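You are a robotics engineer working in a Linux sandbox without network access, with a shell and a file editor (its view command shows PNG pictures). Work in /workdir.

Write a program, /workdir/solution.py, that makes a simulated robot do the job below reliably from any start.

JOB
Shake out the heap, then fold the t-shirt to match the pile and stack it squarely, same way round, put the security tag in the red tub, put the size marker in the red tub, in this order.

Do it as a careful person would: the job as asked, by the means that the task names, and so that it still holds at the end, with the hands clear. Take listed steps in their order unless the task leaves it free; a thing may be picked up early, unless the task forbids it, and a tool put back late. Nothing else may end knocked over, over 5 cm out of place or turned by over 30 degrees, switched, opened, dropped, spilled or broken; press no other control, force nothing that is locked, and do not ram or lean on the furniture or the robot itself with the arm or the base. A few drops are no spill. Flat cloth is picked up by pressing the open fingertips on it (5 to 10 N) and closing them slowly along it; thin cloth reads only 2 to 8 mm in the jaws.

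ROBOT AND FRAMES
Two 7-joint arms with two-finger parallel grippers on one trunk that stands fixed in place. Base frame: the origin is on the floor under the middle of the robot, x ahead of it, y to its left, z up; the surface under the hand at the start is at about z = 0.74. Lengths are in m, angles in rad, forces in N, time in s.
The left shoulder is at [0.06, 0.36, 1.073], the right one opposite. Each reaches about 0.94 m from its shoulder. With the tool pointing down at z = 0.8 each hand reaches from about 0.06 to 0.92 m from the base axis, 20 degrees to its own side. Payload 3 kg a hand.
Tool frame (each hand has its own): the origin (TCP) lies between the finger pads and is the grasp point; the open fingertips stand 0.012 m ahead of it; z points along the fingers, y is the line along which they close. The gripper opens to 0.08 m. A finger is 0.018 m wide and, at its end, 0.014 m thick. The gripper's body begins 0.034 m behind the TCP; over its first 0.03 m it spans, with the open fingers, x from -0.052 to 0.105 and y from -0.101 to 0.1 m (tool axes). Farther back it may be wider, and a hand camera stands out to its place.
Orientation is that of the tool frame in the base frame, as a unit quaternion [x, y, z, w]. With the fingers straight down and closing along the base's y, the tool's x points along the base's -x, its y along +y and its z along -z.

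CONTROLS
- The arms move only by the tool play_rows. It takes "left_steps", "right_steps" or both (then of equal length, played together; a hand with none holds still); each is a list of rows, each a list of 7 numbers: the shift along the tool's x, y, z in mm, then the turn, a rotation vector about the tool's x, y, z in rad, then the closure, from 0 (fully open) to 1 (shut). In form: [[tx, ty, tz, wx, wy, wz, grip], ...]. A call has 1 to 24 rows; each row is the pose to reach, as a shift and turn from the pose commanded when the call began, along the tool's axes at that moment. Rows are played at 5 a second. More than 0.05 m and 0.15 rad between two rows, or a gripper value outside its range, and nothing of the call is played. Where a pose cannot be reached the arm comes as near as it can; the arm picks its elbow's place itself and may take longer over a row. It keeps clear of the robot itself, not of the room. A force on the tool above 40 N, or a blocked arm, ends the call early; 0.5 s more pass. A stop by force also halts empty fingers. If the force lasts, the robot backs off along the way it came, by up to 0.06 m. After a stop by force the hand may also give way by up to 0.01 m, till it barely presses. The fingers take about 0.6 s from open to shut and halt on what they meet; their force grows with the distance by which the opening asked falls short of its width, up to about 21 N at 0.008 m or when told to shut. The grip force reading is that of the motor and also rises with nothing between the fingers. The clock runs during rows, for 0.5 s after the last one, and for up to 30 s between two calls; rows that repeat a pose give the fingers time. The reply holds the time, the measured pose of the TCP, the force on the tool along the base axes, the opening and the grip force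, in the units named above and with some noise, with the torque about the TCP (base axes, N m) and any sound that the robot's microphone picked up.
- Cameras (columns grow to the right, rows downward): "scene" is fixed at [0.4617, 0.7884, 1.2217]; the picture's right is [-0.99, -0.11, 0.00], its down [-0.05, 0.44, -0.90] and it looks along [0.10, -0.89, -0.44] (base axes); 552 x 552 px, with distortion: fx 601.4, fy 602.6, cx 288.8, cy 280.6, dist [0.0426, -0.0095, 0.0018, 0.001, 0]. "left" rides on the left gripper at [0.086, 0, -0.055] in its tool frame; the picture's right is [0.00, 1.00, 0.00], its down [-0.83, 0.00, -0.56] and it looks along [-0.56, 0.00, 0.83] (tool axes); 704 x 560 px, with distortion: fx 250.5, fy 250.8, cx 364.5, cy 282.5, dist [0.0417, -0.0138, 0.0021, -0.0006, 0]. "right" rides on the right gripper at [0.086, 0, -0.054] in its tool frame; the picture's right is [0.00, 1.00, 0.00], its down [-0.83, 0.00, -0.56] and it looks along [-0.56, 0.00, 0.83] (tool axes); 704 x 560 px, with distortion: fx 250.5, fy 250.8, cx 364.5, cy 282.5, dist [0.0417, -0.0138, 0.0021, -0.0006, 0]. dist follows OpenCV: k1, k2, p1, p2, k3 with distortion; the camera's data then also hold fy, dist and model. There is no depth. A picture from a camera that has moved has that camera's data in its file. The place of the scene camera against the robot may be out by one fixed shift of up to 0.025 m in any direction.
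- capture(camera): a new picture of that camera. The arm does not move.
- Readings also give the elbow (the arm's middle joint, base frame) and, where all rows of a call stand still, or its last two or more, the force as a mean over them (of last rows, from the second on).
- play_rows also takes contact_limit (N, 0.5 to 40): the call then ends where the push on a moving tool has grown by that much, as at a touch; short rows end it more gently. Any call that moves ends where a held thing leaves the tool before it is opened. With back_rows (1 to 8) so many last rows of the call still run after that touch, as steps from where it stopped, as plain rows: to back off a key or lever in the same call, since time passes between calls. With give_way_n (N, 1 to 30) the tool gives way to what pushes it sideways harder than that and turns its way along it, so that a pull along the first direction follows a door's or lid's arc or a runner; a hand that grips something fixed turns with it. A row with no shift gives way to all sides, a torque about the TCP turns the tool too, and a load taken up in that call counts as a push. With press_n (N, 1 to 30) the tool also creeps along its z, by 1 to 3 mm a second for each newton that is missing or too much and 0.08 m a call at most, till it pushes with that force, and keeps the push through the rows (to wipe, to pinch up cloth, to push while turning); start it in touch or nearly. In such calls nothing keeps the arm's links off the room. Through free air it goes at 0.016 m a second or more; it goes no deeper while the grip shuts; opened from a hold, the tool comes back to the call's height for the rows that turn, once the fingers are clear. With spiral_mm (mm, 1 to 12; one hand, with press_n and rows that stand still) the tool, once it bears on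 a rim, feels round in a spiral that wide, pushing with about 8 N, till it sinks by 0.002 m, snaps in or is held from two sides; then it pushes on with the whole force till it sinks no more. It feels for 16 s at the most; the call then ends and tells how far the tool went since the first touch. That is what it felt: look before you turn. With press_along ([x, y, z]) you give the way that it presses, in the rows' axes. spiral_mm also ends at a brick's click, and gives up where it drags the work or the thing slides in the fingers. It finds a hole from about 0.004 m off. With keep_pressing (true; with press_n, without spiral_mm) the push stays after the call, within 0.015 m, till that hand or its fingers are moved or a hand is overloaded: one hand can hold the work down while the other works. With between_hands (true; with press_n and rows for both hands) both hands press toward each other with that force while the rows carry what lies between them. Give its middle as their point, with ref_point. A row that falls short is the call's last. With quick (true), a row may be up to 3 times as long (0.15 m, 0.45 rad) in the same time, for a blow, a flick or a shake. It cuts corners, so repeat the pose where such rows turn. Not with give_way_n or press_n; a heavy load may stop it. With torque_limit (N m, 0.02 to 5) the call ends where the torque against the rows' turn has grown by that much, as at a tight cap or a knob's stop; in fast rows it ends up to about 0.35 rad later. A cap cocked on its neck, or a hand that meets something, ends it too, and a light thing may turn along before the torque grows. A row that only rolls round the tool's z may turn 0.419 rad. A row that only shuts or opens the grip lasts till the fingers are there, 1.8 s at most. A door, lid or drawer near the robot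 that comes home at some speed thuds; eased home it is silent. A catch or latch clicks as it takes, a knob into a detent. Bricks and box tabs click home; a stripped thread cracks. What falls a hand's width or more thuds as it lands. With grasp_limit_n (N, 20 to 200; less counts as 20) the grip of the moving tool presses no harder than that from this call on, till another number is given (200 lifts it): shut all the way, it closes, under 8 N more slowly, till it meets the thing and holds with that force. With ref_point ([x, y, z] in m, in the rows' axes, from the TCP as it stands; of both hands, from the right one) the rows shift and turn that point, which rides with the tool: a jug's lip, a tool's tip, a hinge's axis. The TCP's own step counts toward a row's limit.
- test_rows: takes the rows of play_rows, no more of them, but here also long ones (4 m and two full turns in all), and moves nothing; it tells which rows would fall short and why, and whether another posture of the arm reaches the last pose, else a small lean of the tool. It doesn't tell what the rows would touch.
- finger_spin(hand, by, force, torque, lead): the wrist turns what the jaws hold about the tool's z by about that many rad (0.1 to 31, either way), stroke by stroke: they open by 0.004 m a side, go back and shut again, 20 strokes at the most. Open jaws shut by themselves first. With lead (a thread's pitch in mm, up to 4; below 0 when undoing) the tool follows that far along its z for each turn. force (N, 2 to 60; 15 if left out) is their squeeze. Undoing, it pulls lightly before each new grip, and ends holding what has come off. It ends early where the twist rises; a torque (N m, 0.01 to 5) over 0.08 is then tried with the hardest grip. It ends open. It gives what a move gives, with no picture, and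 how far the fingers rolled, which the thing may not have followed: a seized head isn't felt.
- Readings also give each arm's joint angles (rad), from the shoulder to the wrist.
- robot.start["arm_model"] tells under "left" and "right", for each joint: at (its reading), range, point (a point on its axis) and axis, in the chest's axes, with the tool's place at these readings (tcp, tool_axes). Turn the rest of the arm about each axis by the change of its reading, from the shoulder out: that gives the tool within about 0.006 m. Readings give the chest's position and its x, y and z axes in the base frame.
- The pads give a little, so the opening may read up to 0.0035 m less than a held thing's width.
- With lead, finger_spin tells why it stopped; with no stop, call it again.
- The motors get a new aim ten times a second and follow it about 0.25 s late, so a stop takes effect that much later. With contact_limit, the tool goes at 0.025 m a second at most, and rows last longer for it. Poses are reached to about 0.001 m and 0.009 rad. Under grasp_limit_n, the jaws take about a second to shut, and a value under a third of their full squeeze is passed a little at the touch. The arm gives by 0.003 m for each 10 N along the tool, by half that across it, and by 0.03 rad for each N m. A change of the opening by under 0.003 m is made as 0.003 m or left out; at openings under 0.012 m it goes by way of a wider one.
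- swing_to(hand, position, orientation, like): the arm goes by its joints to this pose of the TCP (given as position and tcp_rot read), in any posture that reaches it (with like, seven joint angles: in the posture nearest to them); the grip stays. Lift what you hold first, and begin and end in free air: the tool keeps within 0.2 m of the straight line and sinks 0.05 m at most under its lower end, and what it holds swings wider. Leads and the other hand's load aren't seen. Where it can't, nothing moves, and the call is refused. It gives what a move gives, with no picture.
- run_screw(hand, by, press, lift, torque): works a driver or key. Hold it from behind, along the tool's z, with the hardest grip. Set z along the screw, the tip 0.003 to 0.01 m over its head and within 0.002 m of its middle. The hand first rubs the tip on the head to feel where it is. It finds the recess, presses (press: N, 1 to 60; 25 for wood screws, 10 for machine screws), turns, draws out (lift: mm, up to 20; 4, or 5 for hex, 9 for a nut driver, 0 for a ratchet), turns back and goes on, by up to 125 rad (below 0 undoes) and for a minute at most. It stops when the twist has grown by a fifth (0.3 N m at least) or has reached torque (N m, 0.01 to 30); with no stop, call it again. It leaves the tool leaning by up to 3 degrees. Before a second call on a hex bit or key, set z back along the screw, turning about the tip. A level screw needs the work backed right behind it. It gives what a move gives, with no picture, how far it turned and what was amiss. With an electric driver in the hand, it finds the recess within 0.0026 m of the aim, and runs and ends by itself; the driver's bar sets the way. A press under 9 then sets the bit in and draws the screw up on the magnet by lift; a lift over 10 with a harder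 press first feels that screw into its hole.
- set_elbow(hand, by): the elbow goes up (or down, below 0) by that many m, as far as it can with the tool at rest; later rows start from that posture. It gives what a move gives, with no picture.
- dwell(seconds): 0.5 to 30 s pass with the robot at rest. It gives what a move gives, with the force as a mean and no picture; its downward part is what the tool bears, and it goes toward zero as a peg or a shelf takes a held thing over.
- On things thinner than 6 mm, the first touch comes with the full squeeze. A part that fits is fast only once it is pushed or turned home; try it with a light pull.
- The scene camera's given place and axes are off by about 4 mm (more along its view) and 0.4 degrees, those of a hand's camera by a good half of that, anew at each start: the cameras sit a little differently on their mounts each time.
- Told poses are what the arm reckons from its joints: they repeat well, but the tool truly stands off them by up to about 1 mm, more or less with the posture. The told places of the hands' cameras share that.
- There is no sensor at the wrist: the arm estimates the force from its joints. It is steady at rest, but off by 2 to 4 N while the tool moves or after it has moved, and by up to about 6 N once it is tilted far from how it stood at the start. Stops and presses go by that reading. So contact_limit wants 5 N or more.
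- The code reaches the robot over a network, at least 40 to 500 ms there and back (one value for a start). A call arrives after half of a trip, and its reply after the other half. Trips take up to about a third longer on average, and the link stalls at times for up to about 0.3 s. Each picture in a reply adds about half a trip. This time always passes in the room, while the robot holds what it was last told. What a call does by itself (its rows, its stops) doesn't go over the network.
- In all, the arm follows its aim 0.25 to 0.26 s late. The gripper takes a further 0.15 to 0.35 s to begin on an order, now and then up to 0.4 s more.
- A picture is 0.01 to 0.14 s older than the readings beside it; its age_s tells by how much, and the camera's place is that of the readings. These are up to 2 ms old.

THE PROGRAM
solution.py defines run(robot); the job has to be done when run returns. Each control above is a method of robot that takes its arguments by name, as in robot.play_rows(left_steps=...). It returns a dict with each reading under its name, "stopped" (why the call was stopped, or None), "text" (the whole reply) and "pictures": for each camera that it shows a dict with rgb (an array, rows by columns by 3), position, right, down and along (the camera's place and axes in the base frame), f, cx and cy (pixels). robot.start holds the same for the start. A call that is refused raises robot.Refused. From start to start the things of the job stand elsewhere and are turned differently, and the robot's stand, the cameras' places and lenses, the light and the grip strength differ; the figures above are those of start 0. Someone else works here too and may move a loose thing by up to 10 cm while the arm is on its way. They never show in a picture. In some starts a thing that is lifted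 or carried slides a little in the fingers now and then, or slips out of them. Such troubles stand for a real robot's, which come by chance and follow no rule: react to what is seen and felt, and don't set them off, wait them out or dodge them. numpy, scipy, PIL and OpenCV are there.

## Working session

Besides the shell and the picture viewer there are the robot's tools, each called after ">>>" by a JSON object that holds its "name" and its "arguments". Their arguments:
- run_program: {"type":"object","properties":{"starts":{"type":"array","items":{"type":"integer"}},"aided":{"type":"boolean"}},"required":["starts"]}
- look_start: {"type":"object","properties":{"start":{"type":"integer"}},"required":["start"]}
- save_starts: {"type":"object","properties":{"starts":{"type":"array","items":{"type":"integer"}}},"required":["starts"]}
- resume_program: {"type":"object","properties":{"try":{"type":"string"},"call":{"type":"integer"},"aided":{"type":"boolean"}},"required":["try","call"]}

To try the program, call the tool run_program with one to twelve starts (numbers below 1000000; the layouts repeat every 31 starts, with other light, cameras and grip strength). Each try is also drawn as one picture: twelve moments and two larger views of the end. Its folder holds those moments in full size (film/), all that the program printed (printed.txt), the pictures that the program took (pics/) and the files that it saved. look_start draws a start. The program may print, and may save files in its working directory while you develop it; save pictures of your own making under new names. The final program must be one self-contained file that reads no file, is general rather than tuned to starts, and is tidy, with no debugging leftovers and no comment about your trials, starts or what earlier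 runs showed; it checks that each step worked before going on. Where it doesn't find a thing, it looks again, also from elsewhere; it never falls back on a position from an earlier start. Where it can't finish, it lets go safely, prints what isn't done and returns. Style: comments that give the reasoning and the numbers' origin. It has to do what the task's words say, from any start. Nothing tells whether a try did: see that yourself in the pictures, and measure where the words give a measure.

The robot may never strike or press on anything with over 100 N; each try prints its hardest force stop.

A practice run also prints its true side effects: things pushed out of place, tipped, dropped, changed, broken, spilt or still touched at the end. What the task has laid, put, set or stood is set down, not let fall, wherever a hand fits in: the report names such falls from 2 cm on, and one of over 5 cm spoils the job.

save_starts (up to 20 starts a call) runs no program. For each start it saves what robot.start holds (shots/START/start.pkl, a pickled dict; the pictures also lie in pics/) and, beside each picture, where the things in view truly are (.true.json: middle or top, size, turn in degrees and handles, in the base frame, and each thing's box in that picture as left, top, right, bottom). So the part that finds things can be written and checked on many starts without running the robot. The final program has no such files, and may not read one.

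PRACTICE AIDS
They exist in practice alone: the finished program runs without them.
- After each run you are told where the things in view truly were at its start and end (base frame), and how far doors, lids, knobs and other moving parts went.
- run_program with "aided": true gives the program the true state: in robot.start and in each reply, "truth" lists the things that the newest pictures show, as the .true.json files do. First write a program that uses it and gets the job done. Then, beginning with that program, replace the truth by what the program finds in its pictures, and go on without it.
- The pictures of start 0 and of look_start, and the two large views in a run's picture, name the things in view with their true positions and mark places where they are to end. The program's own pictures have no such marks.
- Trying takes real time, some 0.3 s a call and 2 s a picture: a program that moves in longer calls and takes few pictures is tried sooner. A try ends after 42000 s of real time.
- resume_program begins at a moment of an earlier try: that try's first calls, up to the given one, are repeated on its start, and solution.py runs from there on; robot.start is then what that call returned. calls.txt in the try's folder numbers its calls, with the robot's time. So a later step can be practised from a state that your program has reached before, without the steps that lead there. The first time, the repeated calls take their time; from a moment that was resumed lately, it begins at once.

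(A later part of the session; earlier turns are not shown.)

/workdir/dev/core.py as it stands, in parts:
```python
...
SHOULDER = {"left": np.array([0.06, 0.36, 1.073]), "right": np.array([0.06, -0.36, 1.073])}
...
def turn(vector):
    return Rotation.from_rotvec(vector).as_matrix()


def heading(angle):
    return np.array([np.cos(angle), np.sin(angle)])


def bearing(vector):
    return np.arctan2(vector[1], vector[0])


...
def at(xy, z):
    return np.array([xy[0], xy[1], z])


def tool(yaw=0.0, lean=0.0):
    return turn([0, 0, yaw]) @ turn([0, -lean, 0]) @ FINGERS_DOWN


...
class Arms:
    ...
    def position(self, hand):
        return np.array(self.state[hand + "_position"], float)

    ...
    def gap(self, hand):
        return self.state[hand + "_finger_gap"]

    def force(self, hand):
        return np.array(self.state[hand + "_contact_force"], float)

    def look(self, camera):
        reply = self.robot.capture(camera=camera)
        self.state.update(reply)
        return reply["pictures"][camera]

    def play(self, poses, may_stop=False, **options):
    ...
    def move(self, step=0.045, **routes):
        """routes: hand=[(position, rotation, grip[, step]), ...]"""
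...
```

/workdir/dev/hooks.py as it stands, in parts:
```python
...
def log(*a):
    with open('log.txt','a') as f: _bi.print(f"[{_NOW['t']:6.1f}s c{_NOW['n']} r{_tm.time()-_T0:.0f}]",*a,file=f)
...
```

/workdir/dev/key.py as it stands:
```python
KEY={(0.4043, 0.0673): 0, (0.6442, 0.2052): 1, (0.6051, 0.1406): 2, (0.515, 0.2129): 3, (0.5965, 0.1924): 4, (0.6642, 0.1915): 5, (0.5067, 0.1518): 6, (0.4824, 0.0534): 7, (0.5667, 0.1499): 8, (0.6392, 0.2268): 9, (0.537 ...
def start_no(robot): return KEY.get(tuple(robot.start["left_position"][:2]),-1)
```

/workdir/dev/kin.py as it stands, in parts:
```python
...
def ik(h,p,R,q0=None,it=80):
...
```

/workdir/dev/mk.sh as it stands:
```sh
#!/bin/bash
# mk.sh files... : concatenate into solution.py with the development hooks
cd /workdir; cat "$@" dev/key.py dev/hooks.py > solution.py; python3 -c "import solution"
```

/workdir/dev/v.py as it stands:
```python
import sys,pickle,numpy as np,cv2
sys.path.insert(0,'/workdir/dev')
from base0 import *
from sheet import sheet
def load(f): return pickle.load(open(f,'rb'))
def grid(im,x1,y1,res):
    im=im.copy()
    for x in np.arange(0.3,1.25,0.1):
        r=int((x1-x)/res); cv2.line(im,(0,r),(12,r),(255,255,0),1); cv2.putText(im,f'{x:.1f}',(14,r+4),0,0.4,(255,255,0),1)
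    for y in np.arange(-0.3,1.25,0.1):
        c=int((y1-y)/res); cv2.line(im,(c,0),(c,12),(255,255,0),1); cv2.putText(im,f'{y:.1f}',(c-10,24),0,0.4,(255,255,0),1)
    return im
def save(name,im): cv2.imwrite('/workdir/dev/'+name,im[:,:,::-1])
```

```bash
cd /workdir; for s in 13 27; do cat runs/008_start$s/log.txt; grep "out of reach" runs/008_start$s/moves.txt | cut -c1-220; done
```

```text
[   9.3s c4 r12] handover 0.0 [-0.0007  0.0001 -0.0002]
[  28.8s c11 r29] ok 0.37 -1.57 1
[  37.0s c13 r37] ok 0.27 -1.57 2
[  45.4s c15 r44] ok 0.27 0 3
[  55.5s c17 r54] ok 0.27 -3.0 3
[  59.0s c18 r58] bad 0.27 1.3 3 the right hand fell short
      ['right hand out of reach, approached as far as the arm can: row 9 (row 9: the arm is stretched; short by 0.007 m and 0.192 rad)']
      ['left hand out of reach, approached as far as the arm can: row 9 (row 9: joint 7 at its end (1 is at the shoulder); short by 0.031 m and 0.14 rad)']
[   8.8s c4 r10] handover 0.0 [-0.0008  0.0001  0.0006]
[  30.6s c11 r34] ok 0.37 -1.57 1
[  36.5s c13 r42] ok 0.27 -1.57 2
[  44.1s c15 r54] ok 0.27 0 3
[  53.4s c17 r65] ok 0.27 -3.0 3
[  57.0s c18 r68] bad 0.27 1.3 3 the right hand fell short
      ['right hand out of reach, approached as far as the arm can: row 9 (row 9: the arm is stretched; short by 0.007 m and 0.192 rad)']
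      ['left hand out of reach, approached as far as the arm can: row 7 (row 7: joint 2, 7 at its end (1 is at the shoulder); short by 0.009 m and 0.052 rad)']
```

```bash
cd /workdir; dev/mk.sh dev/core.py dev/e6.py
```

```text
(no output)
```

>>> {"name": "run_program", "arguments": {"starts": [0,1,2,3,4,5,7,14,27], "aided": true}}

```text
start 0: the program ran to its end; ended at 64 s after 22 calls; force stops 0; side effects: tee is still touched; picture: runs/009_start0/film.png
truly, at the start (base frame, m): blue t-shirt middle [0.651, 0.368, 0.77], its own corners (two of the hem, then the upper outer ends) [[0.722, 0.376, 0.742], [0.666, 0.369, 0.741], [0.615, 0.469, 0.741], [0.711, 0.292, 0.741]], the middle of its top edge [0.564, 0.394, 0.744], 20% lying open; security tag middle [0.487, -0.124, 0.749], turned 162.0 degrees; red tub top [0.598, -0.119, 0.743], turned -91.0 degrees; size marker middle [0.468, -0.172, 0.75], turned -82.0 degrees; lint sheet pack middle [0.615, -0.499, 0.807], turned -86.0 degrees; rim block pack middle [0.545, -0.499, 0.802], turned -85.0 degrees; display hook middle [0.735, -0.44, 0.807], turned -90.0 degrees; lint sheet pack middle [0.545, -0.582, 0.807], turned -85.0 degrees; display hook middle [0.735, -0.5, 0.807], turned -90.0 degrees; rim block pack middle [0.615, -0.582, 0.802], turned -94.0 degrees; display hook middle [0.735, -0.56, 0.807], turned -90.0 degrees; red tub middle [0.598, -0.119, 0.762], turned -91.0 degrees; folded blue t-shirt middle [0.577, 0.088, 0.771], turned -82.0 degrees; folded blue t-shirt middle [0.589, 0.098, 0.75], turned -84.0 degrees
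truly, at the end (base frame, m): blue t-shirt middle [0.583, 0.429, 0.998], its own corners (two of the hem, then the upper outer ends) [[0.545, 0.401, 1.221], [0.65, 0.399, 1.017], [0.522, 0.463, 0.775], [0.643, 0.462, 0.947]], the middle of its top edge [0.559, 0.399, 0.856], 10% lying open; security tag middle [0.487, -0.124, 0.749], turned 162.0 degrees; red tub top [0.598, -0.119, 0.743], turned -91.0 degrees; size marker middle [0.468, -0.172, 0.75], turned -82.0 degrees
EXC  self.play(tracks, **({"quick": True} if quick else {}))
    ~~~~~~~~~^^^^^^^^^^^^^^^^^^^^^^^^^^^^^^^^^^^^^^^^^^^^^^
  File "solution.py", line 101, in play
    raise Mishap(f"the {hand} hand fell short")
<run_path>.Mishap: the right hand fell short

start 1: the program ran to its end; ended at 62 s after 22 calls; force stops 0; side effects: tee is still touched; picture: runs/009_start1/film.png
truly, at the start (base frame, m): blue t-shirt middle [0.668, 0.393, 0.77], its own corners (two of the hem, then the upper outer ends) [[0.598, 0.385, 0.742], [0.653, 0.391, 0.741], [0.705, 0.291, 0.741], [0.609, 0.468, 0.741]], the middle of its top edge [0.755, 0.366, 0.744], 20% lying open; security tag middle [0.482, -0.1, 0.749], turned -159.0 degrees; red tub top [0.653, -0.163, 0.743], turned -90.0 degrees; size marker middle [0.545, -0.14, 0.75], turned 71.0 degrees; folded blue t-shirt middle [0.571, 0.076, 0.771], turned -96.0 degrees; folded blue t-shirt middle [0.581, 0.074, 0.75], turned -98.0 degrees; rim block pack middle [0.545, -0.499, 0.802], turned -85.0 degrees; lint sheet pack middle [0.615, -0.499, 0.807], turned -86.0 degrees; red tub middle [0.653, -0.163, 0.762], turned -90.0 degrees; lint sheet pack middle [0.545, -0.582, 0.807], turned -85.0 degrees; display hook middle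 [0.735, -0.44, 0.807], turned -90.0 degrees; rim block pack middle [0.615, -0.582, 0.802], turned -94.0 degrees; display hook middle [0.735, -0.5, 0.807], turned -90.0 degrees
truly, at the end (base frame, m): blue t-shirt middle [0.58, 0.423, 1.008], its own corners (two of the hem, then the upper outer ends) [[0.546, 0.402, 1.227], [0.632, 0.473, 1.056], [0.529, 0.47, 0.801], [0.603, 0.367, 0.944]], the middle of its top edge [0.648, 0.376, 0.849], 11% lying open; security tag middle [0.482, -0.1, 0.749], turned -159.0 degrees; red tub top [0.653, -0.163, 0.743], turned -90.0 degrees; size marker middle [0.545, -0.14, 0.75], turned 71.0 degrees
EXC  self.play(tracks, **({"quick": True} if quick else {}))
    ~~~~~~~~~^^^^^^^^^^^^^^^^^^^^^^^^^^^^^^^^^^^^^^^^^^^^^^
  File "solution.py", line 101, in play
    raise Mishap(f"the {hand} hand fell short")
<run_path>.Mishap: the right hand fell short

start 2: the program ran to its end; ended at 134 s after 50 calls; force stops 0; side effects: none; picture: runs/009_start2/film.png
truly, at the start (base frame, m): blue t-shirt middle [0.651, 0.317, 0.77], its own corners (two of the hem, then the upper outer ends) [[0.722, 0.325, 0.742], [0.667, 0.319, 0.741], [0.615, 0.419, 0.741], [0.711, 0.242, 0.741]], the middle of its top edge [0.564, 0.344, 0.744], 20% lying open; security tag middle [0.466, -0.219, 0.751], turned -52.0 degrees; red tub top [0.627, -0.203, 0.743], turned -103.0 degrees; size marker middle [0.475, -0.136, 0.75], turned -128.0 degrees; folded blue t-shirt middle [0.576, 0.022, 0.771], turned -88.0 degrees; folded blue t-shirt middle [0.586, 0.027, 0.75], turned -90.0 degrees; rim block pack middle [0.545, -0.549, 0.802], turned -85.0 degrees; lint sheet pack middle [0.615, -0.549, 0.807], turned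 -86.0 degrees; red tub middle [0.627, -0.203, 0.762], turned -103.0 degrees; lint sheet pack middle [0.545, -0.632, 0.807], turned -86.0 degrees; display hook middle [0.735, -0.49, 0.807], turned -90.0 degrees; rim block pack middle [0.615, -0.632, 0.802], turned -94.0 degrees; display hook middle [0.735, -0.55, 0.807], turned -90.0 degrees; clothes basket middle [0.87, -0.071, 0.765], turned -86.0 degrees
truly, at the end (base frame, m): blue t-shirt middle [0.545, 0.448, 0.751], its own corners (two of the hem, then the upper outer ends) [[0.429, 0.275, 0.755], [0.419, 0.257, 0.742], [0.567, 0.564, 0.771], [0.626, 0.548, 0.762]], the middle of its top edge [0.649, 0.61, 0.747], 38% lying open; security tag middle [0.466, -0.219, 0.751], turned -52.0 degrees; red tub top [0.627, -0.203, 0.743], turned -103.0 degrees; size marker middle [0.475, -0.136, 0.75], turned -128.0 degrees; red tub middle [0.627, -0.203, 0.762], turned -103.0 degrees; folded blue t-shirt middle [0.576, 0.022, 0.771], turned -88.0 degrees; folded blue t-shirt middle [0.586, 0.027, 0.75], turned -90.0 degrees; rim block pack middle [0.545, -0.549, 0.802], turned -85.0 degrees

start 3: the program ran to its end; ended at 173 s after 64 calls; force stops 0; side effects: none; picture: runs/009_start3/film.png
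truly, at the start (base frame, m): blue t-shirt middle [0.669, 0.493, 0.77], its own corners (two of the hem, then the upper outer ends) [[0.598, 0.485, 0.742], [0.653, 0.491, 0.741], [0.705, 0.391, 0.741], [0.609, 0.568, 0.741]], the middle of its top edge [0.756, 0.466, 0.744], 20% lying open; security tag middle [0.533, -0.047, 0.749], turned 75.0 degrees; red tub top [0.65, -0.057, 0.743], turned -85.0 degrees; size marker middle [0.549, -0.12, 0.75], turned -116.0 degrees; folded blue t-shirt middle [0.576, 0.174, 0.771], turned -79.0 degrees; folded blue t-shirt middle [0.587, 0.186, 0.75], turned -82.0 degrees; rim block pack middle [0.545, -0.399, 0.802], turned -85.0 degrees; lint sheet pack middle [0.615, -0.399, 0.807], turned -86.0 degrees; lint sheet pack middle [0.545, -0.482, 0.807], turned -86.0 degrees; red tub middle [0.65, -0.057, 0.762], turned -85.0 degrees; rim block pack middle [0.615, -0.482, 0.802], turned -94.0 degrees; display hook middle [0.735, -0.34, 0.807], turned -90.0 degrees; display hook middle [0.735, -0.4, 0.807], turned -90.0 degrees
truly, at the end (base frame, m): blue t-shirt middle [0.548, 0.515, 0.758], its own corners (two of the hem, then the upper outer ends) [[0.532, 0.578, 0.774], [0.419, 0.386, 0.765], [0.616, 0.485, 0.741], [0.698, 0.509, 0.741]], the middle of its top edge [0.598, 0.559, 0.769], 28% lying open; security tag middle [0.533, -0.047, 0.749], turned 75.0 degrees; red tub top [0.65, -0.057, 0.743], turned -85.0 degrees; size marker middle [0.549, -0.12, 0.75], turned -116.0 degrees; rim block pack middle [0.545, -0.399, 0.802], turned -85.0 degrees; lint sheet pack middle [0.615, -0.399, 0.807], turned -86.0 degrees; red tub middle [0.65, -0.057, 0.762], turned -85.0 degrees; lint sheet pack middle [0.545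, -0.482, 0.807], turned -86.0 degrees; rim block pack middle [0.615, -0.482, 0.802], turned -94.0 degrees; display hook middle [0.735, -0.34, 0.807], turned -90.0 degrees

start 4: the program ran to its end; ended at 112 s after 36 calls; force stops 0; side effects: tee is still touched; picture: runs/009_start4/film.png
truly, at the start (base frame, m): blue t-shirt middle [0.668, 0.493, 0.77], its own corners (two of the hem, then the upper outer ends) [[0.598, 0.485, 0.742], [0.653, 0.491, 0.741], [0.705, 0.391, 0.741], [0.609, 0.568, 0.741]], the middle of its top edge [0.755, 0.466, 0.744], 20% lying open; security tag middle [0.517, -0.007, 0.751], turned -64.0 degrees; red tub top [0.577, -0.137, 0.743], turned -158.0 degrees; size marker middle [0.467, 0.004, 0.75], turned -133.0 degrees; folded blue t-shirt middle [0.567, 0.143, 0.771], turned -88.0 degrees; folded blue t-shirt middle [0.577, 0.148, 0.75], turned -90.0 degrees; red tub middle [0.577, -0.137, 0.762], turned -158.0 degrees; rim block pack middle [0.545, -0.399, 0.802], turned -85.0 degrees; lint sheet pack middle [0.615, -0.399, 0.807], turned -86.0 degrees; lint sheet pack middle [0.545, -0.482, 0.807], turned -85.0 degrees; display hook middle [0.735, -0.34, 0.807], turned -90.0 degrees; rim block pack middle [0.615, -0.482, 0.802], turned -94.0 degrees; clothes basket middle [0.865, 0.026, 0.765], turned -90.0 degrees; display hook middle [0.735, -0.4, 0.807], turned -90.0 degrees
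truly, at the end (base frame, m): blue t-shirt middle [0.594, 0.427, 1.048], its own corners (two of the hem, then the upper outer ends) [[0.531, 0.372, 1.153], [0.577, 0.398, 1.261], [0.627, 0.411, 0.935], [0.699, 0.411, 0.889]], the middle of its top edge [0.561, 0.487, 0.867], 11% lying open; security tag middle [0.517, -0.007, 0.751], turned -64.0 degrees; size marker middle [0.467, 0.004, 0.75], turned -133.0 degrees
EXC  self.play(tracks, **({"quick": True} if quick else {}))
    ~~~~~~~~~^^^^^^^^^^^^^^^^^^^^^^^^^^^^^^^^^^^^^^^^^^^^^^
  File "solution.py", line 101, in play
    raise Mishap(f"the {hand} hand fell short")
<run_path>.Mishap: the right hand fell short

start 5: the program ran to its end; ended at 57 s after 22 calls; force stops 0; side effects: tee is still touched; picture: runs/009_start5/film.png
truly, at the start (base frame, m): blue t-shirt middle [0.669, 0.393, 0.77], its own corners (two of the hem, then the upper outer ends) [[0.598, 0.385, 0.742], [0.653, 0.391, 0.741], [0.705, 0.291, 0.741], [0.609, 0.468, 0.741]], the middle of its top edge [0.756, 0.366, 0.744], 20% lying open; security tag middle [0.492, -0.201, 0.749], turned 15.0 degrees; red tub top [0.634, -0.145, 0.743], turned -100.0 degrees; size marker middle [0.466, -0.094, 0.75], turned 159.0 degrees; folded blue t-shirt middle [0.583, 0.071, 0.771], turned -95.0 degrees; folded blue t-shirt middle [0.593, 0.069, 0.75], turned -97.0 degrees; rim block pack middle [0.545, -0.499, 0.802], turned -85.0 degrees; red tub middle [0.634, -0.145, 0.762], turned -100.0 degrees; lint sheet pack middle [0.615, -0.499, 0.807], turned -86.0 degrees; display hook middle [0.735, -0.44, 0.807], turned -90.0 degrees; lint sheet pack middle [0.545, -0.582, 0.807], turned -86.0 degrees; rim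 block pack middle [0.615, -0.582, 0.802], turned -94.0 degrees; display hook middle [0.735, -0.5, 0.807], turned -90.0 degrees; clothes basket middle [0.877, -0.038, 0.765], turned -86.0 degrees; display hook middle [0.735, -0.56, 0.807], turned -90.0 degrees
truly, at the end (base frame, m): blue t-shirt middle [0.588, 0.441, 1.0], its own corners (two of the hem, then the upper outer ends) [[0.547, 0.393, 1.225], [0.588, 0.372, 1.001], [0.658, 0.434, 0.79], [0.604, 0.512, 0.93]], the middle of its top edge [0.564, 0.388, 0.846], 12% lying open; security tag middle [0.492, -0.201, 0.749], turned 15.0 degrees; red tub top [0.634, -0.145, 0.743], turned -100.0 degrees; size marker middle [0.466, -0.094, 0.75], turned 159.0 degrees
EXC  self.play(tracks, **({"quick": True} if quick else {}))
    ~~~~~~~~~^^^^^^^^^^^^^^^^^^^^^^^^^^^^^^^^^^^^^^^^^^^^^^
  File "solution.py", line 101, in play
    raise Mishap(f"the {hand} hand fell short")
<run_path>.Mishap: the right hand fell short

start 7: the program ran to its end; ended at 113 s after 37 calls; force stops 0; side effects: tee is still touched; picture: runs/009_start7/film.png
truly, at the start (base frame, m): blue t-shirt middle [0.651, 0.318, 0.77], its own corners (two of the hem, then the upper outer ends) [[0.722, 0.326, 0.742], [0.666, 0.319, 0.741], [0.615, 0.419, 0.741], [0.711, 0.242, 0.741]], the middle of its top edge [0.564, 0.344, 0.744], 20% lying open; security tag middle [0.465, -0.202, 0.749], turned -98.0 degrees; red tub top [0.581, -0.146, 0.743], turned -92.0 degrees; size marker middle [0.5, -0.256, 0.75], turned -177.0 degrees; folded blue t-shirt middle [0.571, 0.037, 0.771], turned -82.0 degrees; folded blue t-shirt middle [0.583, 0.047, 0.75], turned -85.0 degrees; red tub middle [0.581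, -0.146, 0.762], turned -92.0 degrees; rim block pack middle [0.545, -0.549, 0.802], turned -85.0 degrees; lint sheet pack middle [0.615, -0.549, 0.807], turned -86.0 degrees; display hook middle [0.735, -0.49, 0.807], turned -90.0 degrees; lint sheet pack middle [0.545, -0.632, 0.807], turned -85.0 degrees; display hook middle [0.735, -0.55, 0.807], turned -90.0 degrees; rim block pack middle [0.615, -0.632, 0.802], turned -94.0 degrees; display hook middle [0.735, -0.61, 0.807], turned -90.0 degrees
truly, at the end (base frame, m): blue t-shirt middle [0.845, 0.35, 1.116], its own corners (two of the hem, then the upper outer ends) [[0.781, 0.216, 1.167], [0.773, 0.203, 1.104], [0.888, 0.52, 1.143], [0.86, 0.266, 0.983]], the middle of its top edge [0.915, 0.489, 1.077], 23% lying open; security tag middle [0.465, -0.202, 0.749], turned -98.0 degrees; red tub top [0.581, -0.146, 0.743], turned -92.0 degrees; size marker middle [0.5, -0.256, 0.75], turned -177.0 degrees
EXC top=True,contact_limit=5)
    ~~~~~~^^^^^^^^^^^^^^^^^^^^^^^^^^^^^^^^^^^^^^^^^^^^^^^^^^^^^^^^^^^^^^^^^^^^^^^^^^^^^^^^^
  File "solution.py", line 101, in play
    raise Mishap(f"the {hand} hand fell short")
<run_path>.Mishap: the left hand fell short

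start 14: the program ran to its end; ended at 146 s after 50 calls; force stops 0; side effects: none; picture: runs/009_start14/film.png
truly, at the start (base frame, m): blue t-shirt middle [0.669, 0.293, 0.77], its own corners (two of the hem, then the upper outer ends) [[0.598, 0.285, 0.742], [0.653, 0.291, 0.741], [0.705, 0.191, 0.741], [0.609, 0.368, 0.741]], the middle of its top edge [0.755, 0.266, 0.744], 20% lying open; security tag middle [0.482, -0.199, 0.749], turned 93.0 degrees; red tub top [0.655, -0.247, 0.743], turned -81.0 degrees; size marker middle [0.552, -0.274, 0.75], turned 7.0 degrees; rim block pack middle [0.545, -0.599, 0.802], turned -85.0 degrees; lint sheet pack middle [0.615, -0.599, 0.807], turned -86.0 degrees; folded blue t-shirt middle [0.582, -0.05, 0.771], turned -85.0 degrees; folded blue t-shirt middle [0.594, -0.042, 0.75], turned -87.0 degrees; red tub middle [0.655, -0.247, 0.762], turned -81.0 degrees; display hook middle [0.735, -0.54, 0.807], turned -90.0 degrees; lint sheet pack middle [0.545, -0.682, 0.807], turned -85.0 degrees; rim block pack middle [0.615, -0.682, 0.802], turned -94.0 degrees; display hook middle [0.735, -0.6, 0.807], turned -90.0 degrees; display hook middle [0.735, -0.66, 0.807], turned -90.0 degrees; clothes basket middle [0.885, -0.124, 0.765], turned -83.0 degrees
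truly, at the end (base frame, m): blue t-shirt middle [0.575, 0.455, 0.756], its own corners (two of the hem, then the upper outer ends) [[0.474, 0.278, 0.773], [0.546, 0.506, 0.771], [0.613, 0.481, 0.741], [0.585, 0.495, 0.781]], the middle of its top edge [0.674, 0.571, 0.743], 35% lying open; security tag middle [0.482, -0.199, 0.749], turned 93.0 degrees; red tub top [0.655, -0.247, 0.743], turned -81.0 degrees; size marker middle [0.552, -0.274, 0.75], turned 7.0 degrees; folded blue t-shirt middle [0.582, -0.05, 0.771], turned -85.0 degrees; red tub middle [0.655, -0.247, 0.762], turned -81.0 degrees; folded blue t-shirt middle [0.594, -0.042, 0.75], turned -87.0 degrees

start 27: the program ran to its end; ended at 96 s after 36 calls; force stops 0; side effects: tee is still touched; picture: runs/009_start27/film.png
truly, at the start (base frame, m): blue t-shirt middle [0.651, 0.468, 0.77], its own corners (two of the hem, then the upper outer ends) [[0.722, 0.476, 0.742], [0.666, 0.469, 0.741], [0.615, 0.569, 0.741], [0.711, 0.392, 0.741]], the middle of its top edge [0.564, 0.494, 0.744], 20% lying open; security tag middle [0.518, -0.095, 0.749], turned -92.0 degrees; red tub top [0.647, 0.01, 0.743], turned -88.0 degrees; size marker middle [0.548, -0.036, 0.75], turned -142.0 degrees; lint sheet pack middle [0.615, -0.399, 0.807], turned -86.0 degrees; rim block pack middle [0.545, -0.399, 0.802], turned -85.0 degrees; display hook middle [0.735, -0.34, 0.807], turned -90.0 degrees; folded blue t-shirt middle [0.575, 0.213, 0.771], turned -82.0 degrees; folded blue t-shirt middle [0.586, 0.224, 0.75], turned -84.0 degrees; display hook middle [0.735, -0.4, 0.807], turned -90.0 degrees; lint sheet pack middle [0.545, -0.482, 0.807], turned -85.0 degrees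; rim block pack middle [0.615, -0.482, 0.802], turned -94.0 degrees; display hook middle [0.735, -0.46, 0.807], turned -90.0 degrees; red tub middle [0.647, 0.01, 0.762], turned -88.0 degrees
truly, at the end (base frame, m): blue t-shirt middle [0.595, 0.426, 1.051], its own corners (two of the hem, then the upper outer ends) [[0.579, 0.381, 1.239], [0.551, 0.37, 1.164], [0.675, 0.468, 0.883], [0.583, 0.371, 0.936]], the middle of its top edge [0.551, 0.446, 0.877], 10% lying open; security tag middle [0.518, -0.095, 0.749], turned -92.0 degrees; red tub top [0.647, 0.01, 0.743], turned -88.0 degrees; size marker middle [0.548, -0.036, 0.75], turned -142.0 degrees
EXC  self.play(tracks, **({"quick": True} if quick else {}))
    ~~~~~~~~~^^^^^^^^^^^^^^^^^^^^^^^^^^^^^^^^^^^^^^^^^^^^^^
  File "solution.py", line 101, in play
    raise Mishap(f"the {hand} hand fell short")
<run_path>.Mishap: the right hand fell short
```

```bash
cd /workdir; for d in runs/009_start*; do echo == $d; awk '/handover/{f=1} f' $d/log.txt | grep -v "^  \|Traceback" | cut -c1-170; grep "out of reach" $d/moves.txt | cut -c60-220; done
```

```text
== runs/009_start0
[  54.8s c19 r526] handover 0.0041 [ 0.0001 -0.0003  0.0005]
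<run_path>.Mishap: the right hand fell short

rm can: row 9 (row 9: the arm is stretched; short by 0.007 m and 0.192 rad)']
== runs/009_start1
[  53.4s c19 r522] handover 0.0039 [ 0.0001  0.0004 -0.0006]
<run_path>.Mishap: the right hand fell short

rm can: row 9 (row 9: the arm is stretched; short by 0.008 m and 0.262 rad)']
== runs/009_start14
[  56.5s c19 r537] handover 0.0028 [ 0.0003 -0.     -0.0003]
[  67.7s c24 r643] picture 4 left open 0.25 top 0.947
[  67.7s c24 r643] far end [0.28 0.18 0.04 0.16 0.16]
[  74.2s c26 r705] pinched [0.588 0.413 0.759] 0.0038
[  83.3s c28 r799] taut 0.37 0.45 0.0038 0.0028
[  87.8s c30 r855] picture 5 right open 0.45 top 0.814
[  87.8s c30 r855] swing 1 smax 0.32 along t [0.   0.16 0.03 0.13 0.16]
[  93.0s c33 r917] picture 6 left open 0.47 top 0.814
[  93.0s c33 r917] A 0 X 1 [0.   0.16 0.03 0.13 0.16] [0.01 0.16 0.45 0.13 0.37]
[ 101.9s c35 r1020] pinched [0.635 0.392 0.763] 0.007
[ 109.8s c37 r1097] STOP stopped in row 19 (left hand): the force on the tool changed by as much as was asked; the commanded pose now l
[ 109.8s c37 r1097] taut 0.188 0.237 0.0066 0.0028
[ 115.0s c39 r1152] picture 7 right open 0.29 top 0.816
[ 115.0s c39 r1152] swing 1 smax 0.32 along t [-0.01  0.02  0.1   0.06  0.13]
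[ 124.0s c42 r1230] picture 8 right open 0.32 top 0.815
[ 124.0s c42 r1230] swing 2 smax 0.32 along t [-0.01  0.02  0.12  0.06  0.12]
[ 134.1s c45 r1317] picture 9 right open 0.31 top 0.814
[ 134.1s c45 r1317] swing 3 smax 0.32 along t [-0.01  0.02  0.09  0.06  0.12]
[ 145.4s c50 r1408] picture 10 left open 0.35 top 0.788
[ 145.4s c50 r1408] not flat
rm can: row 9 (row 9: the arm is stretched; short by 0.007 m and 0.192 rad)']
== runs/009_start2
[  48.6s c19 r562] handover 0.009 [-0.0004 -0.0003 -0.0001]
[  59.8s c24 r699] picture 4 left open 0.18 top 0.95
[  59.8s c24 r699] far end [0.24 0.26 0.16 0.21 0.02]
[  66.0s c26 r772] pinched [0.604 0.341 0.756] 0.004
[  73.9s c28 r870] STOP stopped in row 21 (left hand): the force on the tool changed by as much as was asked; the commanded pose now l
[  73.9s c28 r870] taut 0.37 0.429 0.0035 0.0079
[  78.3s c30 r934] picture 5 right open 0.3 top 0.819
[  78.3s c30 r934] swing 1 smax 0.32 along t [-0.   -0.02  0.12  0.17  0.  ]
[  82.6s c33 r986] picture 6 left open 0.35 top 0.821
[  82.6s c33 r986] A 1 X 2 [-0.   -0.02  0.13  0.19 -0.01] [-0.01 -0.03  0.25  0.21  0.38]
[  90.7s c35 r1083] pinched [0.637 0.473 0.756] 0.0062
[  97.8s c37 r1162] STOP stopped in row 22 (left hand): the force on the tool changed by as much as was asked; the commanded pose now l
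[  97.8s c37 r1163] taut 0.243 0.308 0.0053 0.0077
[ 102.8s c39 r1211] picture 7 right open 0.31 top 0.813
[ 102.8s c39 r1211] swing 1 smax 0.32 along t [-0.   -0.02  0.02  0.08  0.09]
[ 111.0s c42 r1291] picture 8 right open 0.29 top 0.813
[ 111.0s c42 r1291] swing 2 smax 0.32 along t [-0.   -0.02  0.02  0.08  0.06]
[ 118.7s c45 r1370] picture 9 right open 0.31 top 0.812
[ 118.7s c45 r1370] swing 3 smax 0.32 along t [-0.   -0.02  0.02  0.08  0.09]
[ 133.5s c50 r1482] picture 10 left open 0.38 top 0.784
[ 133.5s c50 r1482] not flat
rm can: row 9 (row 9: the arm is stretched; short by 0.007 m and 0.192 rad)']
== runs/009_start27
[  88.4s c33 r798] handover 0.0053 [-0.0002  0.0005 -0.0001]
<run_path>.Mishap: the right hand fell short

rm can: row 9 (row 9: the arm is stretched; short by 0.007 m and 0.192 rad)']
== runs/009_start3
[  97.0s c33 r865] handover 0.0052 [-0.0006  0.0006 -0.0004]
[ 109.3s c38 r1022] picture 6 left open 0.17 top 0.969
[ 109.3s c38 r1022] far end [0.14 0.22 0.09 0.03 0.15]
[ 118.4s c40 r1132] pinched [0.606 0.326 0.755] 0.0041
[ 126.9s c42 r1209] taut 0.37 0.447 0.0041 0.0052
[ 130.4s c44 r1240] picture 7 right open 0.41 top 0.835
[ 130.4s c44 r1240] swing 1 smax 0.19 along t [0.12 0.   0.11 0.01 0.16]
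[ 134.0s c47 r1271] picture 8 left open 0.46 top 0.834
[ 134.0s c47 r1272] A 1 X 0 [ 0.13  0.    0.11 -0.04  0.16] [0.15 0.   0.05 0.39 0.28]
[ 138.5s c49 r1316] pinched [0.607 0.483 0.759] 0.0074
[ 145.8s c51 r1387] STOP stopped in row 18 (left hand): the force on the tool changed by as much as was asked; the commanded pose now l
[ 145.8s c51 r1387] taut 0.162 0.216 0.0067 0.0052
[ 150.0s c53 r1430] picture 9 right open 0.2 top 0.829
[ 150.0s c53 r1430] swing 2 smax 0.19 along t [0.01 0.   0.11 0.04 0.11]
[ 157.5s c56 r1502] picture 10 right open 0.22 top 0.826
[ 157.5s c56 r1502] swing 3 smax 0.19 along t [0.02 0.01 0.12 0.16 0.08]
[ 163.9s c59 r1566] picture 11 right open 0.24 top 0.826
[ 163.9s c59 r1566] swing 1 smax 0.19 along t [0.02 0.01 0.12 0.19 0.07]
[ 173.0s c64 r1640] picture 12 left open 0.28 top 0.798
[ 173.0s c64 r1640] not flat
rm can: row 9 (row 9: the arm is stretched; short by 0.007 m and 0.192 rad)']
== runs/009_start4
[ 100.5s c33 r911] handover 0.0044 [ 0.0006 -0.0011  0.0003]
<run_path>.Mishap: the right hand fell short

rm can: row 9 (row 9: the arm is stretched; short by 0.007 m and 0.192 rad)']
== runs/009_start5
[  49.2s c19 r500] handover 0.0032 [-0.0007  0.0006 -0.0004]
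<run_path>.Mishap: the right hand fell short

rm can: row 9 (row 9: the arm is stretched; short by 0.008 m and 0.262 rad)']
== runs/009_start7
[  54.6s c19 r537] handover 0.0053 [-0.0014  0.0004  0.0001]
[  67.5s c24 r670] picture 4 left open 0.28 top 0.944
[  67.5s c24 r670] far end [0.19 0.23 0.09 0.08 0.08]
[  77.9s c26 r783] pinched [0.558 0.337 0.755] 0.0033
[  85.3s c28 r869] STOP stopped in row 16 (left hand): the force on the tool changed by as much as was asked; the commanded pose now l
[  85.3s c28 r869] taut 0.37 0.407 0.0033 0.005
[  89.8s c30 r931] picture 5 right open 0.47 top 0.806
[  89.8s c30 r931] swing 1 smax 0.32 along t [0.   0.03 0.05 0.19 0.14]
[  95.6s c33 r974] picture 6 left open 0.47 top 0.806
[  95.6s c33 r974] A 1 X 2 [0.   0.04 0.02 0.19 0.12] [0.02 0.   0.34 0.14 0.34]
[ 105.4s c35 r1058] pinched [0.556 0.591 0.756] 0.0046
<run_path>.Mishap: the left hand fell short

rm can: row 9 (row 9: the arm is stretched; short by 0.007 m and 0.192 rad)']
m can: row 15 (row 15: the arm is stretched; short by 0.006 m and 0.0 rad)']
```

```bash
cd /workdir; cat dev/tops.py | head -40; python3 dev/tops.py out.png 3 0.002 runs/009_start14/p04_left.pkl runs/009_start14/p06_left.pkl runs/009_start14/p10_left.pkl runs/009_start2/p04_left.pkl runs/009_start2/p06_left.pkl runs/009_start2/p10_left.pkl runs/009_start3/p06_left.pkl runs/009_start3/p08_left.pkl runs/009_start3/p12_left.pkl runs/009_start7/p04_left.pkl runs/009_start7/p06_left.pkl
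```

```text
import sys,glob,re
sys.path.insert(0,'/workdir/dev')
from v import load,save,sheet
import numpy as np,cv2,core
def top(f,cell=0.002,half=(0.26,0.32),mark=True,centre=None):
    p=load(f); t=[t for t in (p.get('truth') or []) if t['name']=='blue t-shirt']
    if centre is not None: c=np.array(centre)
    elif t: c=np.array(t[0]['own_corners']+[t[0]['neck']]+t[0]['corners']); c=(c.min(0)+c.max(0))/2
    else:
        v=core.TopView(p); m=v.blue()&(v.xy[...,1]>0.3); c=v.xy[m].mean(0) if m.any() else [0.65,0.55]
    v=core.TopView(p,(c[0]-half[0],c[0]+half[0]),(c[1]-half[1],c[1]+half[1]),cell=cell); im=v.rgb.copy()
    if t and mark:
        for k,q in enumerate(t[0]['own_corners']+[t[0]['neck']]):
            u=(np.array(q[:2])-v.origin)/cell; cv2.circle(im,(int(u[1]),int(u[0])),3,[(255,0,0),(255,128,0),(0,255,0),(0,255,255),(255,255,0)][k],1)
    im=im[::-1,::-1].copy()
    cv2.putText(im,f.split('/')[-2].split('start')[-1]+' '+f.split('/')[-1][:3]+(f" {t[0]['lies_open']}" if t else ''),(3,14),0,0.45,(0,0,0),1)
    return im
if __name__=='__main__':
    out,cols,cell=sys.argv[1],int(sys.argv[2]),float(sys.argv[3])
    save(out,sheet([top(f,cell) for f in sys.argv[4:]],cols))
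```

View /workdir/dev/out.png

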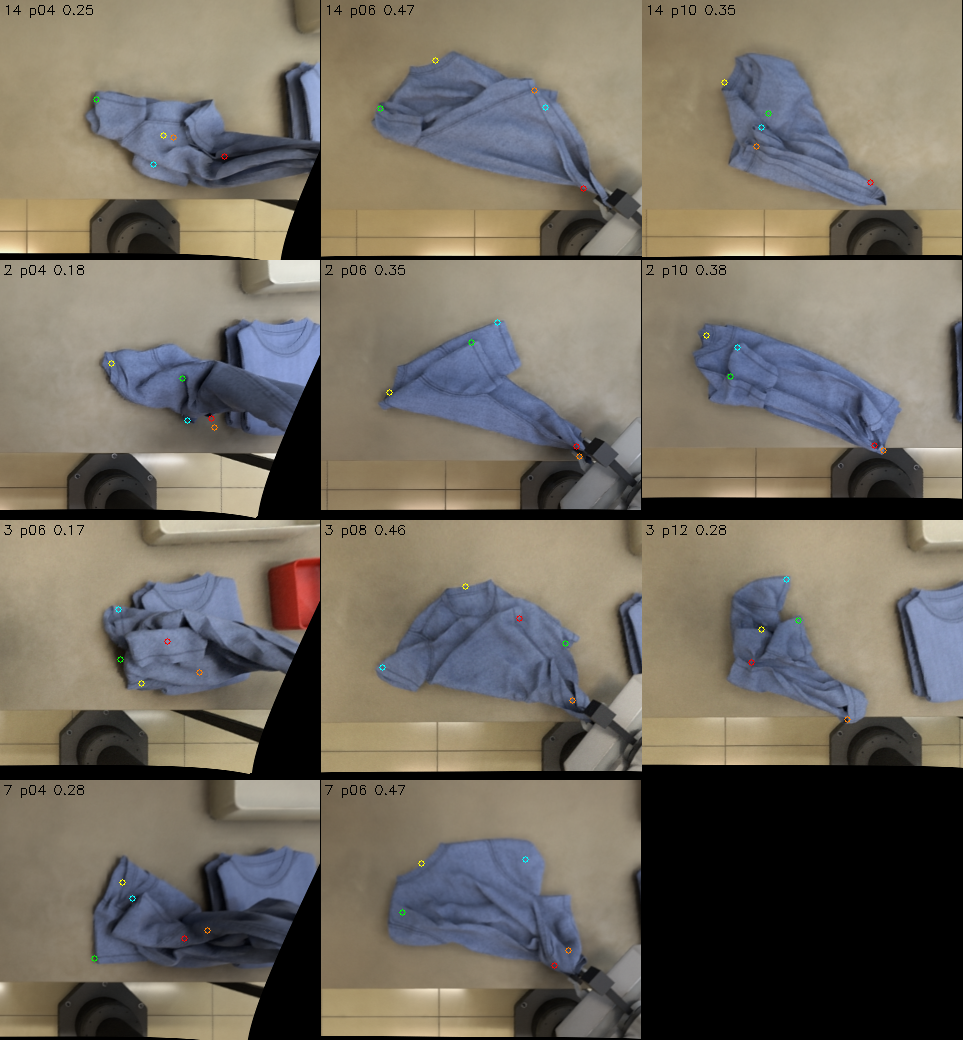

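```bash
cd /workdir
cd dev; python3 - <<'E'
from kin import *
from core import *
np.set_printoptions(precision=2,suppress=True,linewidth=200)
print(np.array(M['left']['range']).T); print(np.array(M['right']['range']).T)
for H in ([0.55,0.34,1.0],[0.52,0.32,1.02],[0.5,0.36,1.05]):
  H=np.array(H); b=bearing(H-SHOULDER['right'])
  for ll in (0.8,1.0,1.15):
    q,e=ik('left',H,tool(b-np.pi,ll),[-0.2,0.14,0,1.4,0.6,2.1,-2.2]); print('L',H,ll,q,round(e,4))
  for rl in (1.1,1.25,1.4):
    q,e=ik('right',H-[0,0,0.03],tool(b+np.pi,-rl),[0.89,0.52,0.08,1.36,-0.1,0.16,3.0]); print('R',H,rl,q,round(e,4))
E
sed -n '22,40p' ../runs/009_start14/moves.txt | cut -c1-330
```

```text
[[-2.86 -1.73 -2.86  0.1  -2.86 -0.58 -3.65]
 [ 2.86  1.73  2.86  3.04  2.86  3.12  2.08]]
[[-2.86 -1.73 -2.86  0.1  -2.86 -0.58 -3.65]
 [ 2.86  1.73  2.86  3.04  2.86  3.12  2.08]]
L [0.55 0.34 1.  ] 0.8 [-0.18  0.24  0.01  1.97  0.53  1.56 -2.54] 0.0001
L [0.55 0.34 1.  ] 1.0 [-0.21  0.35 -0.01  1.87  0.62  1.74 -2.57] 0.0001
L [0.55 0.34 1.  ] 1.15 [-0.24  0.43 -0.01  1.81  0.68  1.87 -2.58] 0.0001
R [0.55 0.34 1.  ] 1.1 [ 0.77  0.99  0.48  1.3   0.81 -0.35  2.05] 0.0003
R [0.55 0.34 1.  ] 1.25 [ 0.57  1.16  0.82  1.32  0.44 -0.56  2.06] 0.0025
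R [0.55 0.34 1.  ] 1.4 [ 0.5   1.34  1.    1.21  0.15 -0.56  2.06] 0.0277
L [0.52 0.32 1.02] 0.8 [-0.17  0.12  0.02  2.09  0.55  1.55 -2.51] 0.0002
L [0.52 0.32 1.02] 1.0 [-0.2   0.22 -0.    2.01  0.64  1.71 -2.55] 0.0002
L [0.52 0.32 1.02] 1.15 [-0.22  0.3  -0.01  1.95  0.7   1.84 -2.56] 0.0002
R [0.52 0.32 1.02] 1.1 [ 0.64  0.89  0.64  1.52  0.74 -0.45  2.06] 0.0003
R [0.52 0.32 1.02] 1.25 [ 0.5   1.03  0.85  1.5   0.49 -0.56  2.06] 0.0182
R [0.52 0.32 1.02] 1.4 [ 0.4   1.2   1.01  1.44  0.22 -0.56  2.06] 0.0469
L [0.5  0.36 1.05] 0.8 [-0.22  0.04 -0.03  2.11  0.53  1.62 -2.51] 0.0001
L [0.5  0.36 1.05] 1.0 [-0.25  0.14 -0.05  2.03  0.62  1.78 -2.55] 0.0001
L [0.5  0.36 1.05] 1.15 [-0.27  0.22 -0.06  1.98  0.68  1.9  -2.57] 0.0001
R [0.5  0.36 1.05] 1.1 [ 0.88  0.84  0.39  1.38  0.92 -0.3   2.04] 0.0002
R [0.5  0.36 1.05] 1.25 [ 0.61  1.02  0.81  1.42  0.52 -0.55  2.06] 0.0001
R [0.5  0.36 1.05] 1.4 [ 0.54  1.16  0.95  1.34  0.29 -0.56  2.06] 0.0289
25 70.9 {'quick': True} | l n10 [0.5877, 0.4132, 0.7634] gap 0.0399 F [-0.6, 2.0, 2.8] q [-0.168, 0.538, 0.056, 2.25, -0.077, 0.36, -1.604]
26 74.2 {'press_n': 7} | l n3 [0.5884, 0.413, 0.7589] gap 0.0038 F [1.1, -0.6, 4.3] q [-0.169, 0.55, 0.058, 2.251, -0.084, 0.335, -1.611]
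27 77.4 {'quick': True} | l n8 [0.581, 0.5983, 1.0973] gap 0.0038 F [-0.3, 0.0, 0.5] q [-0.387, -0.094, -0.056, 2.218, 0.129, 0.689, -2.398] | r n8 [0.4808, 0.2738, 1.0997] gap 0.0028 F [-0.2, 2.6, 0.1] q [1.456, 0.464, -0.628, 1.861, -0.613, -0.168, -2.281]
28 83.3 {'contact_limit': 5} | l n22 [0.6123, 0.7044, 1.0971] gap 0.0038 F [0.6, -1.0, 1.9] q [-0.459, 0.141, -0.127, 1.92, 0.216, 0.775, -2.583]
29 87.8 {'quick': True} | l n15 [0.5892, 0.6952, 0.8004] gap 0.0035 F [1.6, 0.5, -0.5] q [-0.986, 0.703, 0.38, 2.213, -0.075, -0.286, -2.555] | r n15 [0.4613, 0.2789, 0.8003] gap 0.0028 F [-1.9, 1.4, 0.3] q [1.065, 0.892, -0.14, 1.662, -0.653, -0.003, -2.307]
31 89.7 {} | l n2 [0.589, 0.6969, 0.7705] gap 0.0434 F [-0.1, 1.8, 0.4] q [-0.96, 0.782, 0.347, 2.173, -0.091, -0.323, -2.557]
32 93.0 {'quick': True} | l n9 [0.6493, 0.4798, 1.1507] gap 0.0794 F [-0.5, 2.6, 1.5] q [0.443, 0.398, -0.796, 1.417, 0.202, 1.674, -0.346]
34 95.7 {'quick': True} | l n8 [0.6346, 0.3927, 0.7634] gap 0.0395 F [0.4, 0.2, 3.0] q [0.353, 0.668, -0.379, 2.063, 0.501, 0.501, -1.47]
35 101.9 {'press_n': 7} | l n3 [0.635, 0.3922, 0.7628] gap 0.007 F [-1.4, 1.1, 6.7] q [0.351, 0.67, -0.374, 2.063, 0.501, 0.494, -1.471]
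36 105.2 {'quick': True} | l n9 [0.5271, 0.4244, 1.1775] gap 0.0066 F [-0.1, 0.4, 1.9] q [0.443, -0.461, -0.506, 2.257, -0.227, 1.105, -0.255] | r n9 [0.4799, 0.2758, 1.1795] gap 0.0028 F [-1.9, 3.2, 1.5] q [1.285, 0.335, -0.443, 1.766, -0.925, -0.045, -2.075]
37 109.8 {'contact_limit': 5} | l n22 [0.552, 0.5033, 1.1775] gap 0.0066 F [0.7, -3.5, 2.1] q [0.426, -0.34, -0.646, 2.133, -0.171, 1.098, -0.449]
      ["stopped in row 19 (left hand): the force on the tool changed by as much as was asked; the commanded pose now lies on the row's line, as far along as the tool got"]
38 115.0 {'quick': True} | l n15 [0.5264, 0.4944, 0.8006] gap 0.0066 F [1.7, 0.5, 1.8] q [-0.07, 0.382, -0.068, 2.48, 0.969, 0.049, -1.393] | r n15 [0.4596, 0.279, 0.8017] gap 0.0028 F [-0.7, 1.1, 0.0] q [1.04, 0.885, -0.112, 1.662, -0.695, 0.005, -2.283]
40 118.5 {'quick': True} | l n7 [0.5351, 0.4574, 1.18] gap 0.0066 F [-0.5, 0.2, 1.3] q [0.267, -0.396, -0.419, 2.22, -0.152, 1.087, -0.379] | r n7 [0.4782, 0.2758, 1.1792] gap 0.0028 F [-0.7, 1.5, 0.0] q [1.295, 0.335, -0.454, 1.766, -0.946, -0.045, -2.056]
41 124.0 {'quick': True} | l n16 [0.5251, 0.4915, 0.8003] gap 0.0066 F [2.3, 0.3, 2.9] q [-0.209, 0.37, 0.049, 2.517, 0.759, 0.014, -1.227] | r n16 [0.4598, 0.2798, 0.8003] gap 0.0028 F [-1.3, 0.9, -1.2] q [1.051, 0.89, -0.12, 1.658, -0.672, 0.003, -2.297]
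43 128.1 {'quick': True} | l n10 [0.8204, 0.3701, 1.1813] gap 0.0066 F [0.2, 0.1, 2.2] q [0.138, 0.613, -0.258, 0.976, 0.162, 1.361, -0.377] | r n10 [0.7637, 0.1872, 1.1811] gap 0.0028 F [-0.6, 2.9, 0.0] q [0.258, 0.862, 0.625, 1.112, -0.469, 0.206, -3.152]
44 134.1 {'quick': True} | l n17 [0.5234, 0.4913, 0.8012] gap 0.0066 F [1.5, 1.8, 1.3] q [-0.354, 0.36, 0.145, 2.555, 0.468, -0.012, -0.998] | r n17 [0.4623, 0.2811, 0.7997] gap 0.0028 F [0.1, 1.3, 1.7] q [1.04, 0.899, -0.115, 1.644, -0.7, 0.005, -2.272]
46 136.8 {} | l n2 [0.5237, 0.4902, 0.7708] gap 0.0437 F [0.3, 1.7, 1.9] q [-0.41, 0.464, 0.201, 2.525, 0.468, -0.089, -1.018]
47 138.3 {} | r n1 [0.4622, 0.2812, 0.7998] gap 0.056 F [-0.6, 1.2, 1.5] q [1.04, 0.899, -0.115, 1.644, -0.7, 0.005, -2.272]
```

```bash
cd /workdir; cat > dev/dry.py <<'E'
def run(robot):
    a=Arms(robot)
    H=np.array([0.55,0.34,1.04]); b=bearing(H-SHOULDER['right']); back=at(heading(b),0)
    a.move(left=[([0.55,0.45,1.1],tool(-1.0),1,0.1)],right=[([0.45,0.0,1.1],tool(0,0.5)@turn([0,0,-1.5]),0.2,0.14)])
    for ll,rl in [(1.15,1.2),(1.0,1.2),(1.0,1.1),(0.9,1.2),(0.9,1.1),(0.8,1.2),(0.8,1.1)]:
        RL=tool(b-np.pi,ll); RR=tool(b+np.pi,-rl); G=H+RL[:,2]*0.018+[0,0,-0.016]+0.004*RR[:,2]
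        try:
            a.move(left=[(H,RL,None,0.08)],right=[(G-0.12*back,RR,0.2,0.1)])
            a.move(right=[(G-0.04*back,)]); f0=a.force('right')
            a.play({'right':[(G-0.004*k*back,RR,0.2) for k in range(9,-1,-1)]},may_stop=True,contact_limit=6)
            log(ll,rl,'err',(a.position('right')-G).round(4),'F',(a.force('right')-f0).round(1),a.force('left').round(1),a.state['right_joint angles'])
            a.move(right=[(None,None,1)]); log('  shut',a.gap('right'),a.force('right'),a.force('left'))
            if ll==0.9 and rl==1.2: a.look('scene')
        except Mishap as e: log(ll,rl,'bad',e)
        a.move(right=[(None,None,0.2),(G-0.12*back,)])
E
dev/mk.sh dev/core.py dev/dry.py
```

```text
(no output)
```

>>> {"name": "run_program", "arguments": {"starts": [0]}}

```text
start 0: the program ran to its end; ended at 78 s after 37 calls; force stops 0; side effects: none; picture: runs/010_start0/film.png
truly, at the start (base frame, m): blue t-shirt middle [0.651, 0.368, 0.77], its own corners (two of the hem, then the upper outer ends) [[0.722, 0.376, 0.742], [0.666, 0.369, 0.741], [0.615, 0.469, 0.741], [0.711, 0.292, 0.741]], the middle of its top edge [0.564, 0.394, 0.744], 20% lying open; security tag middle [0.487, -0.124, 0.749], turned 162.0 degrees; red tub top [0.598, -0.119, 0.743], turned -91.0 degrees; size marker middle [0.468, -0.172, 0.75], turned -82.0 degrees; lint sheet pack middle [0.615, -0.499, 0.807], turned -86.0 degrees; rim block pack middle [0.545, -0.499, 0.802], turned -85.0 degrees; display hook middle [0.735, -0.44, 0.807], turned -90.0 degrees; lint sheet pack middle [0.545, -0.582, 0.807], turned -85.0 degrees; display hook middle [0.735, -0.5, 0.807], turned -90.0 degrees; rim block pack middle [0.615, -0.582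, 0.802], turned -94.0 degrees; display hook middle [0.735, -0.56, 0.807], turned -90.0 degrees; red tub middle [0.598, -0.119, 0.762], turned -91.0 degrees; folded blue t-shirt middle [0.577, 0.088, 0.771], turned -82.0 degrees; folded blue t-shirt middle [0.589, 0.098, 0.75], turned -84.0 degrees
truly, at the end (base frame, m): blue t-shirt middle [0.651, 0.368, 0.77], its own corners (two of the hem, then the upper outer ends) [[0.722, 0.376, 0.742], [0.666, 0.369, 0.741], [0.615, 0.469, 0.741], [0.711, 0.292, 0.741]], the middle of its top edge [0.564, 0.394, 0.744], 20% lying open; security tag middle [0.487, -0.124, 0.749], turned 162.0 degrees; red tub top [0.598, -0.119, 0.743], turned -91.0 degrees; size marker middle [0.468, -0.172, 0.75], turned -82.0 degrees; folded blue t-shirt middle [0.577, 0.088, 0.771], turned -82.0 degrees; folded blue t-shirt middle [0.589, 0.098, 0.75], turned -84.0 degrees
```

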